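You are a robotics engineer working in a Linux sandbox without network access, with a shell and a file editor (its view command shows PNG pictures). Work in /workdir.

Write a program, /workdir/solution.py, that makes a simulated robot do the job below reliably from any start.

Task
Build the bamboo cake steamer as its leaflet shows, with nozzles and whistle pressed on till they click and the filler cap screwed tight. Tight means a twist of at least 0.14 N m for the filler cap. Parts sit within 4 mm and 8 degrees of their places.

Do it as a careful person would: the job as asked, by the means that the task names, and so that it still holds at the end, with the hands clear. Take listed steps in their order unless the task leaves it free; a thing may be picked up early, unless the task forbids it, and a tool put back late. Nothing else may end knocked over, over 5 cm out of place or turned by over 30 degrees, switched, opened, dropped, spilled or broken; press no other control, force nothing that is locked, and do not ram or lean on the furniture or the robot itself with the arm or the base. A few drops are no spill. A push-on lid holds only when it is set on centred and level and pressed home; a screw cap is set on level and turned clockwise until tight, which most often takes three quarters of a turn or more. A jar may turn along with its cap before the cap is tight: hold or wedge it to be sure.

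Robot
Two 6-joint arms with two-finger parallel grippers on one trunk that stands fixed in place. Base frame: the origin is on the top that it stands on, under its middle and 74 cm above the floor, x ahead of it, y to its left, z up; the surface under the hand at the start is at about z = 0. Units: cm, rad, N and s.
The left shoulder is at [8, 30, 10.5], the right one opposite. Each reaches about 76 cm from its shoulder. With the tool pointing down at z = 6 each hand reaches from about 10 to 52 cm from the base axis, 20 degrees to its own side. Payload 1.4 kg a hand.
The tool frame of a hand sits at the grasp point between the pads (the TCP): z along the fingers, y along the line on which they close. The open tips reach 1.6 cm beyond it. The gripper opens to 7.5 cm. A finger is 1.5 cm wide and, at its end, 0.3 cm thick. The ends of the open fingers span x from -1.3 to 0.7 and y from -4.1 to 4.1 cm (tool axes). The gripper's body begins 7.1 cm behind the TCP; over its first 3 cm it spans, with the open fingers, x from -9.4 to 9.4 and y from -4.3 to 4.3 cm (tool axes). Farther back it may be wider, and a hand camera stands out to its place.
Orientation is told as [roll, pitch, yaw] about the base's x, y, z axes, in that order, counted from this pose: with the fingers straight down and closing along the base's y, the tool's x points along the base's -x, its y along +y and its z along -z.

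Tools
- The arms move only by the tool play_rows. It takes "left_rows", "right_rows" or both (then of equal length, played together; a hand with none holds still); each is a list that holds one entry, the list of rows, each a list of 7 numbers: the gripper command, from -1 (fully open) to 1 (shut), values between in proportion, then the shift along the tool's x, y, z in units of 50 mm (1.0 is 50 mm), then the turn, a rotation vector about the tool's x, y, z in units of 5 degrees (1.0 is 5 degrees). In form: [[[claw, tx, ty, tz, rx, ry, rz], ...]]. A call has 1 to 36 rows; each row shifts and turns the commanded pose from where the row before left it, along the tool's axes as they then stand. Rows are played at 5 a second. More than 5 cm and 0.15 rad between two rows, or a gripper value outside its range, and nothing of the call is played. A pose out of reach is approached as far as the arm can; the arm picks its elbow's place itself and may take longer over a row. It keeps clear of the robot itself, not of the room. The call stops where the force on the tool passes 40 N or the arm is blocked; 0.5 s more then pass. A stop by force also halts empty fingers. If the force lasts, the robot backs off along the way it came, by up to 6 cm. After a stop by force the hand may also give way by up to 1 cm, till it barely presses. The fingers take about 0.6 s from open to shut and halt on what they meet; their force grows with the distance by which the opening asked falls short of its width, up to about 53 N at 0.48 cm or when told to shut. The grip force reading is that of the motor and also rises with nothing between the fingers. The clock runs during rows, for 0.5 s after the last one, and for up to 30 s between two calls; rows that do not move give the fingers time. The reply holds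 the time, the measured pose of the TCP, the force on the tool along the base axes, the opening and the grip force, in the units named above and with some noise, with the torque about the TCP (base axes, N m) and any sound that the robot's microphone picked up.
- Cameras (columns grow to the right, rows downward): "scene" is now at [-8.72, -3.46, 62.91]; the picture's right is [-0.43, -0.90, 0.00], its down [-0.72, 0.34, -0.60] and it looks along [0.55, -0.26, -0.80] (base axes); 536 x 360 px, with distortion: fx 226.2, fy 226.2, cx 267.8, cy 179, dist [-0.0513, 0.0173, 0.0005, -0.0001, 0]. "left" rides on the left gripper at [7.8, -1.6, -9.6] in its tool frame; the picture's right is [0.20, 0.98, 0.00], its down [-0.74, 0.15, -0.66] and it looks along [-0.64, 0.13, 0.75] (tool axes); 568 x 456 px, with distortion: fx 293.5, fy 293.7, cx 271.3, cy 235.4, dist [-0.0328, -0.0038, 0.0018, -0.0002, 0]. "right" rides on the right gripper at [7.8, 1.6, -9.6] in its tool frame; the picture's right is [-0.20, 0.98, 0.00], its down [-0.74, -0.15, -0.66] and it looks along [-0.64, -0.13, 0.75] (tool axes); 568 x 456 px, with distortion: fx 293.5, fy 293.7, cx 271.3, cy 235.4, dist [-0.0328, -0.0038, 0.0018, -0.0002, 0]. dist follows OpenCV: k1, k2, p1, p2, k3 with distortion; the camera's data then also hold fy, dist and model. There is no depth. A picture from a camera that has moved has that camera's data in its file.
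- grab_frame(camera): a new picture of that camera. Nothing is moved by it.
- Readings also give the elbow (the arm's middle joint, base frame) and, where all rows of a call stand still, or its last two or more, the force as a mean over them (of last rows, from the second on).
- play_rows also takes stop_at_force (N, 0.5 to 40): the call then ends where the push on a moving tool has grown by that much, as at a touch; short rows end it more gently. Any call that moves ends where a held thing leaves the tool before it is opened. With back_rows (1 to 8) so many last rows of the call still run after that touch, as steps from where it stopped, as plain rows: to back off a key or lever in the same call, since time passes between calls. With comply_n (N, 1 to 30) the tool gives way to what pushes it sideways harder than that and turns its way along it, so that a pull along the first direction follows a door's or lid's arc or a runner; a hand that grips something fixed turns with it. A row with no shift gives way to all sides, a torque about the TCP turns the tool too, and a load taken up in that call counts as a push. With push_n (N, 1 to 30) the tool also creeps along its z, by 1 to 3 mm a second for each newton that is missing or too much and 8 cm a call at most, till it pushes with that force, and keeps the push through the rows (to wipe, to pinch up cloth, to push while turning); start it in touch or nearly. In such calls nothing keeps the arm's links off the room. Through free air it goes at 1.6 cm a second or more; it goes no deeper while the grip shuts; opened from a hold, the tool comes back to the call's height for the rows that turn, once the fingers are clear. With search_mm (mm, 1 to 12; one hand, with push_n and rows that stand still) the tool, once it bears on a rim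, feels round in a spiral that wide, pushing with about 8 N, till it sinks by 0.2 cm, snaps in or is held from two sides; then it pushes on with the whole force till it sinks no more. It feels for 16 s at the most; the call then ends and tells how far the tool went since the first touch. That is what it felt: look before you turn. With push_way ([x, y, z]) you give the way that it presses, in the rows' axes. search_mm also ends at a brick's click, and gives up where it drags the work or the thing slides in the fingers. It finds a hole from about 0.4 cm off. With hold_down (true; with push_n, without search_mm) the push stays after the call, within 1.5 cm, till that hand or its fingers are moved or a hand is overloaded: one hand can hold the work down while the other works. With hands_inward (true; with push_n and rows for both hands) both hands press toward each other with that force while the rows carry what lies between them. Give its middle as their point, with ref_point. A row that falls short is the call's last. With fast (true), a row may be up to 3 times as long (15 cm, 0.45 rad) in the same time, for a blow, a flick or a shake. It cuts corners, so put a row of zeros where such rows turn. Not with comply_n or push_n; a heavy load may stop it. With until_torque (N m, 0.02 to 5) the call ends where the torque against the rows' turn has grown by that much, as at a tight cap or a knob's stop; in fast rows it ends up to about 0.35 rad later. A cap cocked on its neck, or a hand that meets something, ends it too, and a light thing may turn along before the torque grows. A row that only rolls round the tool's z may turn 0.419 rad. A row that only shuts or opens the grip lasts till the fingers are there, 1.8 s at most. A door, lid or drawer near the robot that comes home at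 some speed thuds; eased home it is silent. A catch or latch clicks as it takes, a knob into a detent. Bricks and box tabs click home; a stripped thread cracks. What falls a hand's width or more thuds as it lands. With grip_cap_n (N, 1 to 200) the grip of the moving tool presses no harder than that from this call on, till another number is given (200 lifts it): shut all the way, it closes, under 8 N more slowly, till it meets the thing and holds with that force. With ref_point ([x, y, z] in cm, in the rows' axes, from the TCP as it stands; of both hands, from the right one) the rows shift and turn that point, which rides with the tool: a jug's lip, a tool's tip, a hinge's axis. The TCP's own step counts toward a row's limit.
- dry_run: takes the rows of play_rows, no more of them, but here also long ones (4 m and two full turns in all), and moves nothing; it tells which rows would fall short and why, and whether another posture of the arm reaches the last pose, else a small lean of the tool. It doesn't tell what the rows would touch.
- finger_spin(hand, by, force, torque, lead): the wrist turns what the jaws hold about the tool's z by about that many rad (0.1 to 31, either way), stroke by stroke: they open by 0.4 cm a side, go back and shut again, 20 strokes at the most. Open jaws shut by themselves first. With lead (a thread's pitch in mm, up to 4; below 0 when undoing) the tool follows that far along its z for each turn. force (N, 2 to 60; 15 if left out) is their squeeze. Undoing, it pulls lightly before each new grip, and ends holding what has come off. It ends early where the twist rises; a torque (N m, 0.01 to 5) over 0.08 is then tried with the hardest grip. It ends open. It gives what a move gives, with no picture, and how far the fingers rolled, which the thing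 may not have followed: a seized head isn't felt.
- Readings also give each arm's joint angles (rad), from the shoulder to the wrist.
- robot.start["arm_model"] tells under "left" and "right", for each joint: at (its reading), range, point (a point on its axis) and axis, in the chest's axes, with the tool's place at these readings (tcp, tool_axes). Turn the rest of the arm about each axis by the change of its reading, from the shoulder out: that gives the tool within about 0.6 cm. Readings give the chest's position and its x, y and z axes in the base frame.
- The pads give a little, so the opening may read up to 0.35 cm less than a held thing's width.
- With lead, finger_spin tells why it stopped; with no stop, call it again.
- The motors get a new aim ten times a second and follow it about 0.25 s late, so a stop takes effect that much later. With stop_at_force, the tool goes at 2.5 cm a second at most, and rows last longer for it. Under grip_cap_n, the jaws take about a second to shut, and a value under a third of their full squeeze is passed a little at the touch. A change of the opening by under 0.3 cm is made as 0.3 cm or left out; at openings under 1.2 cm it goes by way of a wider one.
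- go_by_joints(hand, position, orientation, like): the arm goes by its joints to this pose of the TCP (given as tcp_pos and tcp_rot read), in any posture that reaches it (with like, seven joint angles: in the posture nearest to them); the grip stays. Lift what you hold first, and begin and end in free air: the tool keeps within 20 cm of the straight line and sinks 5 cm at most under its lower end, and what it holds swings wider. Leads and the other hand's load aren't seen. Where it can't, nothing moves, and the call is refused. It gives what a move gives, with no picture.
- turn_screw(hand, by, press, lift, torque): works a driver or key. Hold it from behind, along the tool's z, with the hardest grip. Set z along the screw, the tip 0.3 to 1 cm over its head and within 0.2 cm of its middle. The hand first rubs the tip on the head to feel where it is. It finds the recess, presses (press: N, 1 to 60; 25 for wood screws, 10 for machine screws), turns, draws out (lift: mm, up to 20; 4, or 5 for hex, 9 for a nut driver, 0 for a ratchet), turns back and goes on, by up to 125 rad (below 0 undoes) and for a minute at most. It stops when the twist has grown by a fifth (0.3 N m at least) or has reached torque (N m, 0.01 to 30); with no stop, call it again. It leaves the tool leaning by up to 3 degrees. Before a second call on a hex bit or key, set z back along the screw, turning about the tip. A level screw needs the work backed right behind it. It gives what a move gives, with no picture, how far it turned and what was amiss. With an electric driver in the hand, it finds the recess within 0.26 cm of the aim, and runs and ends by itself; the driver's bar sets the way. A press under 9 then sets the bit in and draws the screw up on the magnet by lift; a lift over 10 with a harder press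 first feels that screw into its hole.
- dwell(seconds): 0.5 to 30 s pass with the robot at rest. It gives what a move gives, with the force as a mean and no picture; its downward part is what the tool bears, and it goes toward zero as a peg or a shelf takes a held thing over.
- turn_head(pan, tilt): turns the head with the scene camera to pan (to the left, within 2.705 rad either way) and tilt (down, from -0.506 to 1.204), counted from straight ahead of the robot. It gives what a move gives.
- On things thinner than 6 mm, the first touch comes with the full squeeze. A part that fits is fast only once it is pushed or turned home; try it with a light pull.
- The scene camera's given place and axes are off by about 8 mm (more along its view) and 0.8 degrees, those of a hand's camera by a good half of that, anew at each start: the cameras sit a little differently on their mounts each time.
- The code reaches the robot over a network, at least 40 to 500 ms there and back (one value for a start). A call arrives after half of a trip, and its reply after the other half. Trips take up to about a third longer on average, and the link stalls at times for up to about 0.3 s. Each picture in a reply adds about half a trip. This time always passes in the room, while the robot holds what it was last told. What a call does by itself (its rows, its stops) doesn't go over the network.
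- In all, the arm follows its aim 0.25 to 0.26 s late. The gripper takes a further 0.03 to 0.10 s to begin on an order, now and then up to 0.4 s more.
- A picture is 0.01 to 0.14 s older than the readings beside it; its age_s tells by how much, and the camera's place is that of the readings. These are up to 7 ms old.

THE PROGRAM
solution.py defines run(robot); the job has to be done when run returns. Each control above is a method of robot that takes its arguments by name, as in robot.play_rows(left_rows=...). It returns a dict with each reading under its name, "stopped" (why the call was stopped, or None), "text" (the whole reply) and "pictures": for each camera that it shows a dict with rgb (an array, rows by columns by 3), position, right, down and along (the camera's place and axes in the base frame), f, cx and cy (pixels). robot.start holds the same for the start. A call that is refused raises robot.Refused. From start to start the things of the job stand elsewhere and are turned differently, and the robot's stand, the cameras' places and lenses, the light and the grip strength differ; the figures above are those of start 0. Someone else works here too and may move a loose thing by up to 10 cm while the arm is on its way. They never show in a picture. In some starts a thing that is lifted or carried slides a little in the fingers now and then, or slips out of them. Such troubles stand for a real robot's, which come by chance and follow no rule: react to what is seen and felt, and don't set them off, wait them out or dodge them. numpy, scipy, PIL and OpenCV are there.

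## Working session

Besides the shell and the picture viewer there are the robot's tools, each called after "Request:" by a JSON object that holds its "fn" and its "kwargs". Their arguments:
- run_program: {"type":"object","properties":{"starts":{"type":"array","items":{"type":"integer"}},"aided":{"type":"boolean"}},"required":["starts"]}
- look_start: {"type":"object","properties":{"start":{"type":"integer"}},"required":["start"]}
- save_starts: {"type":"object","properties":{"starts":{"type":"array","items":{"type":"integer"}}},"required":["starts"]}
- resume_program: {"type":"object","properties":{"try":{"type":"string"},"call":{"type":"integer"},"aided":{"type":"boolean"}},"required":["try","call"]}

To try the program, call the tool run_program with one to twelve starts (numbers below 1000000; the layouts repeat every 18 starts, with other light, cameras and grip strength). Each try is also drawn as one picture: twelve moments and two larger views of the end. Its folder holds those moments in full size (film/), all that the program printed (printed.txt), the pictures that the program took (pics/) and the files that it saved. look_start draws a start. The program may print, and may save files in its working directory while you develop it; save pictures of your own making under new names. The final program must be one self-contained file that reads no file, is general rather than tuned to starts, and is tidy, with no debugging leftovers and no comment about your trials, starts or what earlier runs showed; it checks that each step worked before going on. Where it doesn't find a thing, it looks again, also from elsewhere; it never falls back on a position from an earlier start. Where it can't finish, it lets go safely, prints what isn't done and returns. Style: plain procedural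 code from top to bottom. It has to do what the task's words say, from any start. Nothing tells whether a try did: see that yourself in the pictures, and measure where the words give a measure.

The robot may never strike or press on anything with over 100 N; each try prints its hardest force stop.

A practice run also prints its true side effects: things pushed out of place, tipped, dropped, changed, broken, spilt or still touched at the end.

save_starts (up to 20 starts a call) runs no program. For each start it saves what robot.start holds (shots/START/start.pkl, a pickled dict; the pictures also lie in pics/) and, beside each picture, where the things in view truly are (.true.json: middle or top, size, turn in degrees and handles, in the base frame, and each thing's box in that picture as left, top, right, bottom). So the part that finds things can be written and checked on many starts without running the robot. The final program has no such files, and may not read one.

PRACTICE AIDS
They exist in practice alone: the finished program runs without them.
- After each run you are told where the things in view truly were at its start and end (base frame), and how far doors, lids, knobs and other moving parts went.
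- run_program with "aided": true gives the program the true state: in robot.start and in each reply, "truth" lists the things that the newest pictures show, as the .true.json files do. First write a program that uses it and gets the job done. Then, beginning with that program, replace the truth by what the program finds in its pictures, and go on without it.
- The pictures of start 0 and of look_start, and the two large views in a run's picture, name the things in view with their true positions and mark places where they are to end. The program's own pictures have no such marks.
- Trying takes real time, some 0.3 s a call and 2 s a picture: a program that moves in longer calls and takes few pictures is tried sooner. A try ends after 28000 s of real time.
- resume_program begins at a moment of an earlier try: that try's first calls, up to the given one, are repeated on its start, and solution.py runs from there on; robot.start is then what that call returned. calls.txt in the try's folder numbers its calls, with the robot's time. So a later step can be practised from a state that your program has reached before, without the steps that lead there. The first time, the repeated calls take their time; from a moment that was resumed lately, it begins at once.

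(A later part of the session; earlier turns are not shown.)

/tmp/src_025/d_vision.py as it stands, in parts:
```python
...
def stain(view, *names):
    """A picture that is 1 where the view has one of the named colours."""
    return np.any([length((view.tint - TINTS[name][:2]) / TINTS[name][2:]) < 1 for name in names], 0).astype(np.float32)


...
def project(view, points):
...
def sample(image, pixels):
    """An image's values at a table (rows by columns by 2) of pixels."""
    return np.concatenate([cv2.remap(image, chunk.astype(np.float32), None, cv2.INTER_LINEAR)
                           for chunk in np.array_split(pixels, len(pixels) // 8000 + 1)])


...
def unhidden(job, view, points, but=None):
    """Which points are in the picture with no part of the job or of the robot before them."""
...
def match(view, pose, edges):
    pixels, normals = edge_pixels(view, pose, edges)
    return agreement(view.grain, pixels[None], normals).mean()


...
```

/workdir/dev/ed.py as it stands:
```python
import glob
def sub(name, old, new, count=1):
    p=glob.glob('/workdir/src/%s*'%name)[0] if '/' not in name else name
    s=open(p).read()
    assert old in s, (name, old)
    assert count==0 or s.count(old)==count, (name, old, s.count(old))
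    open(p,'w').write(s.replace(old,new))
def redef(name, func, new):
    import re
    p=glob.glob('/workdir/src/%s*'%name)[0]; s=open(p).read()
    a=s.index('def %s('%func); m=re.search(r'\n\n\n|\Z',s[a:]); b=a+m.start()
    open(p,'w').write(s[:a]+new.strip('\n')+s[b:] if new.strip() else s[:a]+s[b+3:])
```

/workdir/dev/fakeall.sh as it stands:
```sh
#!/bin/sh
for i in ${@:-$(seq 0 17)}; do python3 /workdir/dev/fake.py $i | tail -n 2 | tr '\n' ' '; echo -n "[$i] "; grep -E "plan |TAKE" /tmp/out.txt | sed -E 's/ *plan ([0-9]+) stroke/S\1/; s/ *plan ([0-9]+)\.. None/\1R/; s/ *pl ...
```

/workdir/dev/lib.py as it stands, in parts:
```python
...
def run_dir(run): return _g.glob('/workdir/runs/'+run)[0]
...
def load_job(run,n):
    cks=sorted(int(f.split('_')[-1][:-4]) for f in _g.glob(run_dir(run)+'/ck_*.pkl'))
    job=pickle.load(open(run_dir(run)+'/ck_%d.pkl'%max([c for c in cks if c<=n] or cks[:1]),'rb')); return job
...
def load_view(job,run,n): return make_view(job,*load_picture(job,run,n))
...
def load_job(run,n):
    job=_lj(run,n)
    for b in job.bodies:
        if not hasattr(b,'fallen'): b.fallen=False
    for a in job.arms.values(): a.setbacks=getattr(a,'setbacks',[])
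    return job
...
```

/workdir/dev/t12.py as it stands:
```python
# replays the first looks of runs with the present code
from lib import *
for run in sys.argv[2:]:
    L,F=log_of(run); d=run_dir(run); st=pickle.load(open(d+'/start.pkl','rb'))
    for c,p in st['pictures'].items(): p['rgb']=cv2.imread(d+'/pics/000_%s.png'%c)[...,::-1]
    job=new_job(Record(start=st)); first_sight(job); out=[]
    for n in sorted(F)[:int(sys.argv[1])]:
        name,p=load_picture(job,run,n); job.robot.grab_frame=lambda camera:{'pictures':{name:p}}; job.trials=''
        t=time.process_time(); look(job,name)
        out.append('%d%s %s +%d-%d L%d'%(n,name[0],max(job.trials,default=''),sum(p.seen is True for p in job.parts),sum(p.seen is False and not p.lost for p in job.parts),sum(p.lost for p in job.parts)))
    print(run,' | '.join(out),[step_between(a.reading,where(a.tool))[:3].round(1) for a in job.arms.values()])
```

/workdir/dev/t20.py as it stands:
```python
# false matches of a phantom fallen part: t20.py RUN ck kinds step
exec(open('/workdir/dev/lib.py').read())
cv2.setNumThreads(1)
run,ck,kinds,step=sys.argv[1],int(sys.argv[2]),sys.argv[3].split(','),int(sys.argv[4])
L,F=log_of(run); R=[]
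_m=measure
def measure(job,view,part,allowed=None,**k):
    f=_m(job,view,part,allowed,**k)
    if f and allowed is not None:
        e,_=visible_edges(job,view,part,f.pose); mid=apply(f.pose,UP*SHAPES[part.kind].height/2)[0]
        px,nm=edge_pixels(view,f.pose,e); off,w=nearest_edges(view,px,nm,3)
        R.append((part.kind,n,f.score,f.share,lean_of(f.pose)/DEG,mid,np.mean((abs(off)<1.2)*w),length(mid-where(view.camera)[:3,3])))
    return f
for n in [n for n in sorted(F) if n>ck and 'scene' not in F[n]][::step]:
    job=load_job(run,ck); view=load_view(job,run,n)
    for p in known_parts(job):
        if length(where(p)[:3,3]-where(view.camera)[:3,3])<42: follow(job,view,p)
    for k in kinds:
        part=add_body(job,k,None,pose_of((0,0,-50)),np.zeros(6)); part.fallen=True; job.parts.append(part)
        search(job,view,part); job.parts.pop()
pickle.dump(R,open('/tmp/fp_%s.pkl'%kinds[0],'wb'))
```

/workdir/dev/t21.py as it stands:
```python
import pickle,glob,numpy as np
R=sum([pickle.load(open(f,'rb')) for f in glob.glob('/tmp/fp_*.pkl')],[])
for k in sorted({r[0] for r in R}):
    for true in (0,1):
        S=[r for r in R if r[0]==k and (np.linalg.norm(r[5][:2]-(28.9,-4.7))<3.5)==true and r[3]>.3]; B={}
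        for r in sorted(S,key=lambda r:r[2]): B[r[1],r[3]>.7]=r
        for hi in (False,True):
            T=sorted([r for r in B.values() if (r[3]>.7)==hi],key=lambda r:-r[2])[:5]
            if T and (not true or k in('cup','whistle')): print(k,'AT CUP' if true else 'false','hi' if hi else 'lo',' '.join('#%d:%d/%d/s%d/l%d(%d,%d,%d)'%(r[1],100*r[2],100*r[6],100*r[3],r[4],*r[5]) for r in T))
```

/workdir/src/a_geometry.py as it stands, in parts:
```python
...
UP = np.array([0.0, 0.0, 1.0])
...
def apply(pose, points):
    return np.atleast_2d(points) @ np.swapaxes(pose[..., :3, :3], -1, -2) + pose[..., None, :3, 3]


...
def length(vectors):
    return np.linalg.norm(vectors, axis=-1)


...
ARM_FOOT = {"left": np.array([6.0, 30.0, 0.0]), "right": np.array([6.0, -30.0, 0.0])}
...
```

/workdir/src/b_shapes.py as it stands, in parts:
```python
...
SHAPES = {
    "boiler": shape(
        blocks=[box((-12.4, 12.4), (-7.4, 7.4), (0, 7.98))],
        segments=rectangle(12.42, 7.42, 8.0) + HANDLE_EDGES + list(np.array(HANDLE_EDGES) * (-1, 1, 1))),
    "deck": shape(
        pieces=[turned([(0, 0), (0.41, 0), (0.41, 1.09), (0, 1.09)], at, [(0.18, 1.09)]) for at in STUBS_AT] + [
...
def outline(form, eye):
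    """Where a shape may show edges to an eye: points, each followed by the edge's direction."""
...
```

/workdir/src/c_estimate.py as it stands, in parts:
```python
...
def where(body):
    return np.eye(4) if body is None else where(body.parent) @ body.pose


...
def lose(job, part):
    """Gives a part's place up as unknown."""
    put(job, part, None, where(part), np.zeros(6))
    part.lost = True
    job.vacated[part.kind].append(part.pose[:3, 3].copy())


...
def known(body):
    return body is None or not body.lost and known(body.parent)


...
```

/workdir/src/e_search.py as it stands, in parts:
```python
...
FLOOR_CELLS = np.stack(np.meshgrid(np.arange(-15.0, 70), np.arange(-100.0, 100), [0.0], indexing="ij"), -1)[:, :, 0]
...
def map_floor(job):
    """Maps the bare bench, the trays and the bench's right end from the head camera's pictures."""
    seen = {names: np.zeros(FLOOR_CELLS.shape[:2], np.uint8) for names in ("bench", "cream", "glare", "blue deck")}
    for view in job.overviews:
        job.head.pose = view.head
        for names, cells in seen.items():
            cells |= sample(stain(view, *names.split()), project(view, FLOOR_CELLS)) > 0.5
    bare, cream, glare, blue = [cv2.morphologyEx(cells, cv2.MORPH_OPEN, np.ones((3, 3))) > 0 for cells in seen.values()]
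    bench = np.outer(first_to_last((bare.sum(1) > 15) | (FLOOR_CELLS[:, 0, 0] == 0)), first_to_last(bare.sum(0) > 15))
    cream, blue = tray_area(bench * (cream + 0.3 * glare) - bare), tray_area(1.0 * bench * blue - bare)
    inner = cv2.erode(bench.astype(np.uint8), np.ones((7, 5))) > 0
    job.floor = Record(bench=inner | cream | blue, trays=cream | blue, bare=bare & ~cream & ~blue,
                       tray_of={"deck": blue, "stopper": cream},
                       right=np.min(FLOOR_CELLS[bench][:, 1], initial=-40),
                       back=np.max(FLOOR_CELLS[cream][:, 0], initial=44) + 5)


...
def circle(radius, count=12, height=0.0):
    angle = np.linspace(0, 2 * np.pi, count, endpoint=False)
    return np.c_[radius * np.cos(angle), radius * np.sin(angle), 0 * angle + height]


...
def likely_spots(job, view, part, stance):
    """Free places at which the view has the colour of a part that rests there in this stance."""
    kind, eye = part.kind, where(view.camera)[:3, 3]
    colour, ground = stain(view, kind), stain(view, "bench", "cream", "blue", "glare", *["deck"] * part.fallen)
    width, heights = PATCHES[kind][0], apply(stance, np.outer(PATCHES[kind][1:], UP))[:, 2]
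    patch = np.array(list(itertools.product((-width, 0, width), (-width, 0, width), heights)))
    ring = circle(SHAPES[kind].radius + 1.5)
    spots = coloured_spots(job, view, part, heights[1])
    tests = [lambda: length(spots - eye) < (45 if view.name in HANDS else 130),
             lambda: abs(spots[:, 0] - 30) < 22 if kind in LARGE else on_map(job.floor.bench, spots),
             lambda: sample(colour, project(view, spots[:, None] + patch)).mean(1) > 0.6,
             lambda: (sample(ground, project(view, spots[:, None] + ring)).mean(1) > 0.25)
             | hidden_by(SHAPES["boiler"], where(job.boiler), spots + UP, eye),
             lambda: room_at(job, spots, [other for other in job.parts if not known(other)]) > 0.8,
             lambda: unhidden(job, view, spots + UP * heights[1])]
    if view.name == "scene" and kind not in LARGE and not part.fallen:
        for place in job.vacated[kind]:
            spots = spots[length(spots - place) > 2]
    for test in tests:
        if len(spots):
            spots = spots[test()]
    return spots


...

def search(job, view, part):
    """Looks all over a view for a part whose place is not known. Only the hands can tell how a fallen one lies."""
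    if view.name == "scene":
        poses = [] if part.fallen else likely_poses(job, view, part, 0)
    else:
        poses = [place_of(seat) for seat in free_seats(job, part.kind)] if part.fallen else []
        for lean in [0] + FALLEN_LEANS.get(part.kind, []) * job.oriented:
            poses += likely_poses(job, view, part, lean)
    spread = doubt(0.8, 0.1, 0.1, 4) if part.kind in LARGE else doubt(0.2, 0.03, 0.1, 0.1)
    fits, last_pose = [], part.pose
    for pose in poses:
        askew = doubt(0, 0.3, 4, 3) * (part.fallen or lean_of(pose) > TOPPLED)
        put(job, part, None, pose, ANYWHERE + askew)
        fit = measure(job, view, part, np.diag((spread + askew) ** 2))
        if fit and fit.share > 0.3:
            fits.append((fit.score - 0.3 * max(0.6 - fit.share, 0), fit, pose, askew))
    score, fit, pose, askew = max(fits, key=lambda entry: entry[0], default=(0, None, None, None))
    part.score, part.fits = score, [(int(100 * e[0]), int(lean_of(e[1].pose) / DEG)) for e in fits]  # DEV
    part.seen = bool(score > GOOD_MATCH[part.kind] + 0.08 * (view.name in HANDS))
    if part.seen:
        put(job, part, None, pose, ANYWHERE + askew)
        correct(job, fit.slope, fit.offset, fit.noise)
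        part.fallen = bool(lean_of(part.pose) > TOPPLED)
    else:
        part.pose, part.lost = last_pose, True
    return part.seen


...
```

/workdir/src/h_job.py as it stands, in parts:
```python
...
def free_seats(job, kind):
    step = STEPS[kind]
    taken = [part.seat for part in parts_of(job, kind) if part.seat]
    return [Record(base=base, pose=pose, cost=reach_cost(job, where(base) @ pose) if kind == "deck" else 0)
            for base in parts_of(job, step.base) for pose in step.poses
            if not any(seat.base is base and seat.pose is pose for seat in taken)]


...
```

```bash
cd /workdir/dev && python3 - <<'EOF'
exec(open('ed.py').read())
sub('e_', '''def search(job, view, part):''', '''def stands_out(job, view, part, pose):
    """From -1 to 1: how much more of a part's colour the view has within the part than round it."""
    form, eye = SHAPES[part.kind], where(view.camera)[:3, 3]
    middle = apply(pose, UP * form.height / 2)[0]
    within = middle + 0.75 * (apply(pose, outline(form, eye)[:, :3]) - middle)
    across = np.linalg.svd([middle - eye])[2][1:]
    around = middle + circle(np.hypot(form.radius, form.height / 2) + 0.4, 24)[:, :2] @ across
    shares = [sample(stain(view, part.kind), project(view, points)[None])[0][unhidden(job, view, points, part)]
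              for points in (within, around)]
    return np.mean([*shares[0], 0]) - np.mean([*shares[1], 1]) + 0.04


def search(job, view, part):''')
sub('h_', 'seat.base is base and seat.pose is pose', 'seat.base is base and np.allclose(seat.pose, pose)')
sub('/workdir/dev/t20.py', 'np.mean((abs(off)<1.2)*w)', 'stands_out(job,view,part,f.pose)')
sub('e_', '''if not known(other)]) > 0.8,''', '''if not known(other)]) > min(0.7 * radius, 1.5),''')
sub('e_', '''    kind, eye = part.kind, where(view.camera)[:3, 3]
''', '''    kind, radius, eye = part.kind, SHAPES[part.kind].radius, where(view.camera)[:3, 3]
''')
sub('e_', 'ring = circle(SHAPES[kind].radius + 1.5)', 'ring = circle(radius + 1.5)')
sub('e_', '''    job.floor = Record(bench=inner | cream | blue,''', '''    inner &= np.any([length(FLOOR_CELLS - foot) < 62 for foot in ARM_FOOT.values()], 0)
    job.floor = Record(bench=inner | cream | blue,''')
sub('/workdir/dev/lib.py', "    for a in job.arms", "    job.floor.bench&=np.any([length(FLOOR_CELLS - foot) < 62 for foot in ARM_FOOT.values()], 0)\n    for a in job.arms")
sub('/workdir/dev/t21.py', "for r in sorted(S,key=lambda r:r[2])", "S=[r for r in S if true or r[6]>.3]\n        for r in sorted(S,key=lambda r:r[2])")
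EOF
cat > t22.py <<'EOF'
# re-search every find of run 027 from the next checkpoint
exec(open('/workdir/dev/lib.py').read())
import re; cv2.setNumThreads(1); out=[]
for run in sys.argv[1:]:
    cks=sorted(int(f.split('_')[-1][:-4]) for f in glob.glob(run_dir(run)+'/ck_*.pkl'))
    for line in open(run_dir(run)+'/out.txt'):
        m=re.match(r' *#(\d+) LOOK (left|right).*\+[a-z]+(\d+):(\d+)\((\S+) (\S+)',line)
        if not m or int(m[1])<30: continue
        n=int(m[1]); job=load_job(run,min([c for c in cks if c>=n] or cks[-1:])); part=job.parts[int(m[3])]; lose(job,part); part.fallen=True
        view=load_view(job,run,n); r=search(job,view,part)
        out.append('%s %s#%d(%d,%d)%s'%(part.kind[:3],run[9:],n,float(m[5]),float(m[6]),':%d/%d'%(100*part.score,100*stands_out(job,view,part,part.pose))+('*' if length(part.pose[:2,3]-(float(m[5]),float(m[6])))>3 else '') if r else '-%d'%(100*part.score)))
print(' | '.join(sorted(out)))
EOF
( (python3 t20.py 025_start73 411 cup,nozzle 2; python3 t22.py 027_start20 027_start28) & (python3 t20.py 025_start73 411 whistle,rod,tube,stopper 2; python3 t22.py 027_start29 027_start3); wait) 2>&1 | tail -5; python3 t21.py
```

```text
cap 20#58(7,15):65/88 | cap 28#122(18,-1):74/83 | cap 28#138(17,0):65/89 | cap 28#151(19,-1):74/93 | cap 28#44(20,0):63/88 | cap 28#55(21,0):74/84 | cap 28#70(20,-1):71/62 | cup 20#41(17,8):85/99 | cup 28#218(65,-5):67/47 | noz 28#124(10,3):49/45 | noz 28#166(11,5):73/88 | noz 28#180(11,6):81/71 | rod 28#249(38,-24):55/59 | rod 28#266(25,-8):94/85 | sto 20#106(34,-13):81/90 | sto 28#104(34,-14):70/84 | tub 20#190(7,13):88/81 | tub 28#282(16,10):75/99* | tub 28#301(29,-40):69/28 | whi 28#199(35,0):55/41 | whi 28#284(63,-9)-39 | whi 28#290(34,-9):61/51
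cap 29#61(24,-3):74/82 | cap 3#82(22,26):68/93 | cup 29#45(16,-12):79/93 | cup 3#171(19,-2)-44 | cup 3#275(5,-20)-41 | cup 3#51(39,25):83/-7 | cup 3#59(56,17):57/26 | cup 3#67(77,-10)-54 | cup 3#99(20,-2):74/99 | noz 29#100(18,3):55/92 | noz 29#115(16,0):56/89 | noz 29#129(16,-1):89/92 | noz 3#155(28,-8):49/95 | rod 3#277(70,-5)-0 | sto 29#236(60,1)-47 | sto 29#80(19,8):53/98 | sto 3#123(11,10):76/99 | sto 3#139(8,9):79/66 | tub 29#206(4,9):85/91* | tub 3#298(26,-1):80/87 | tub 3#316(16,3):89/42 | whi 29#150(65,-2):50/83* | whi 29#156(50,9):46/12 | whi 29#208(10,7):53/40 | whi 29#229(37,0):64/51 | whi 29#244(33,-1):72/39 | whi 3#195(29,25)-36
cup false lo #483:58/36/s56/l86(61,8,2) #421:57/32/s50/l95(52,42,2) #429:56/33/s46/l91(54,43,2) #425:42/51/s63/l97(56,45,1) #559:38/31/s63/l87(14,-40,3)
cup false hi #429:79/40/s72/l96(52,44,2) #483:76/53/s84/l98(61,7,2) #453:62/57/s100/l61(53,37,1) #461:58/31/s100/l92(61,6,2) #559:55/31/s100/l88(14,-39,2)
cup AT CUP hi #517:65/52/s100/l57(28,-4,2) #550:63/67/s100/l57(28,-4,2) #475:59/65/s91/l58(28,-4,2) #521:59/57/s100/l57(28,-4,2) #433:57/41/s100/l58(28,-4,2)
rod false lo #528:54/35/s44/l82(63,4,1) #536:26/35/s62/l6(53,69,4)
rod false hi #433:46/45/s88/l3(37,15,13) #536:43/76/s100/l82(36,86,1) #554:18/56/s87/l5(20,77,4) #497:17/31/s100/l6(35,70,4) #479:10/32/s100/l7(35,70,4)
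stopper false hi #541:59/53/s100/l126(55,14,1) #517:51/85/s100/l39(37,-9,3) #528:49/42/s100/l126(55,11,1) #491:39/41/s100/l128(55,8,1) #509:38/83/s91/l39(37,-1,3)
tube false lo #509:72/89/s67/l90(39,43,3) #497:58/82/s68/l90(40,57,3) #479:47/86/s68/l88(40,57,3)
tube false hi #513:71/42/s88/l4(40,43,4) #437:68/68/s100/l6(38,51,4) #497:58/79/s81/l4(39,57,4) #479:55/84/s84/l5(39,57,4) #441:31/50/s81/l0(46,21,3)
whistle false lo #532:58/47/s54/l92(33,71,1) #445:42/49/s60/l84(32,69,1) #475:38/49/s61/l91(44,4,1) #491:30/64/s51/l92(53,5,0) #417:28/66/s54/l91(52,6,0)
whistle false hi #433:51/80/s100/l90(30,-8,1) #457:41/36/s100/l85(34,70,1) #421:39/51/s75/l86(33,69,0) #425:34/30/s100/l83(59,45,1) #513:32/44/s100/l85(64,13,1)
whistle AT CUP lo #559:39/60/s33/l89(26,-5,1) #509:38/65/s53/l87(29,-4,1) #483:20/58/s68/l6(29,-4,2)
whistle AT CUP hi #433:45/76/s100/l97(29,-5,1) #521:40/48/s100/l90(29,-4,1) #550:31/21/s100/l5(29,-3,3) #475:29/79/s88/l90(29,-6,1) #517:29/92/s100/l91(30,-6,1)
```

```bash
cd /workdir && grep -rh "dry_run" dev/*.py | head -5 | cut -c1-260; grep -rh -i "every row" runs/00[2-7]*/printed.txt runs/00[2-7]*/*.txt 2>/dev/null | cut -c1-420 | awk 'NR==1||/False/' | head -3
```

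```text
                r=robot.dry_run(right_rows=[rw]); res.append((rr,tilt,ry,r))
```

```bash
cd /workdir && ls && wc -l src/*.py && cat build.sh && cat dev/pre.sh
```

```text
build.sh
dev
pics
runs
shots
solution.py
src
start0
tr.py
v
  149 src/a_geometry.py
  185 src/b_shapes.py
  165 src/c_estimate.py
  270 src/d_vision.py
  278 src/e_search.py
  245 src/f_motion.py
  360 src/g_handling.py
  257 src/h_job.py
 1909 total
#!/bin/sh
# ./build.sh -> final ; ./build.sh dev [extra.py] -> with trace
cd /workdir
if [ "$1" = dev ]; then cat src/*.py dev/trace.py $2 > solution.py; else cat src/*.py | grep -v '# DEV' > solution.py; fi
python3 -m py_compile solution.py && rm -rf __pycache__
#!/bin/sh
# preflight of the built solution.py
cd /workdir/dev && BUILT=1 python3 t12.py 8 014_start24 2>&1 | tail -n 4 | cut -c1-250; grep -q "DEV TRACE" ../solution.py && ./fakeall.sh ${1:-2} 2>&1 | tail -n 4 | cut -c1-200
```

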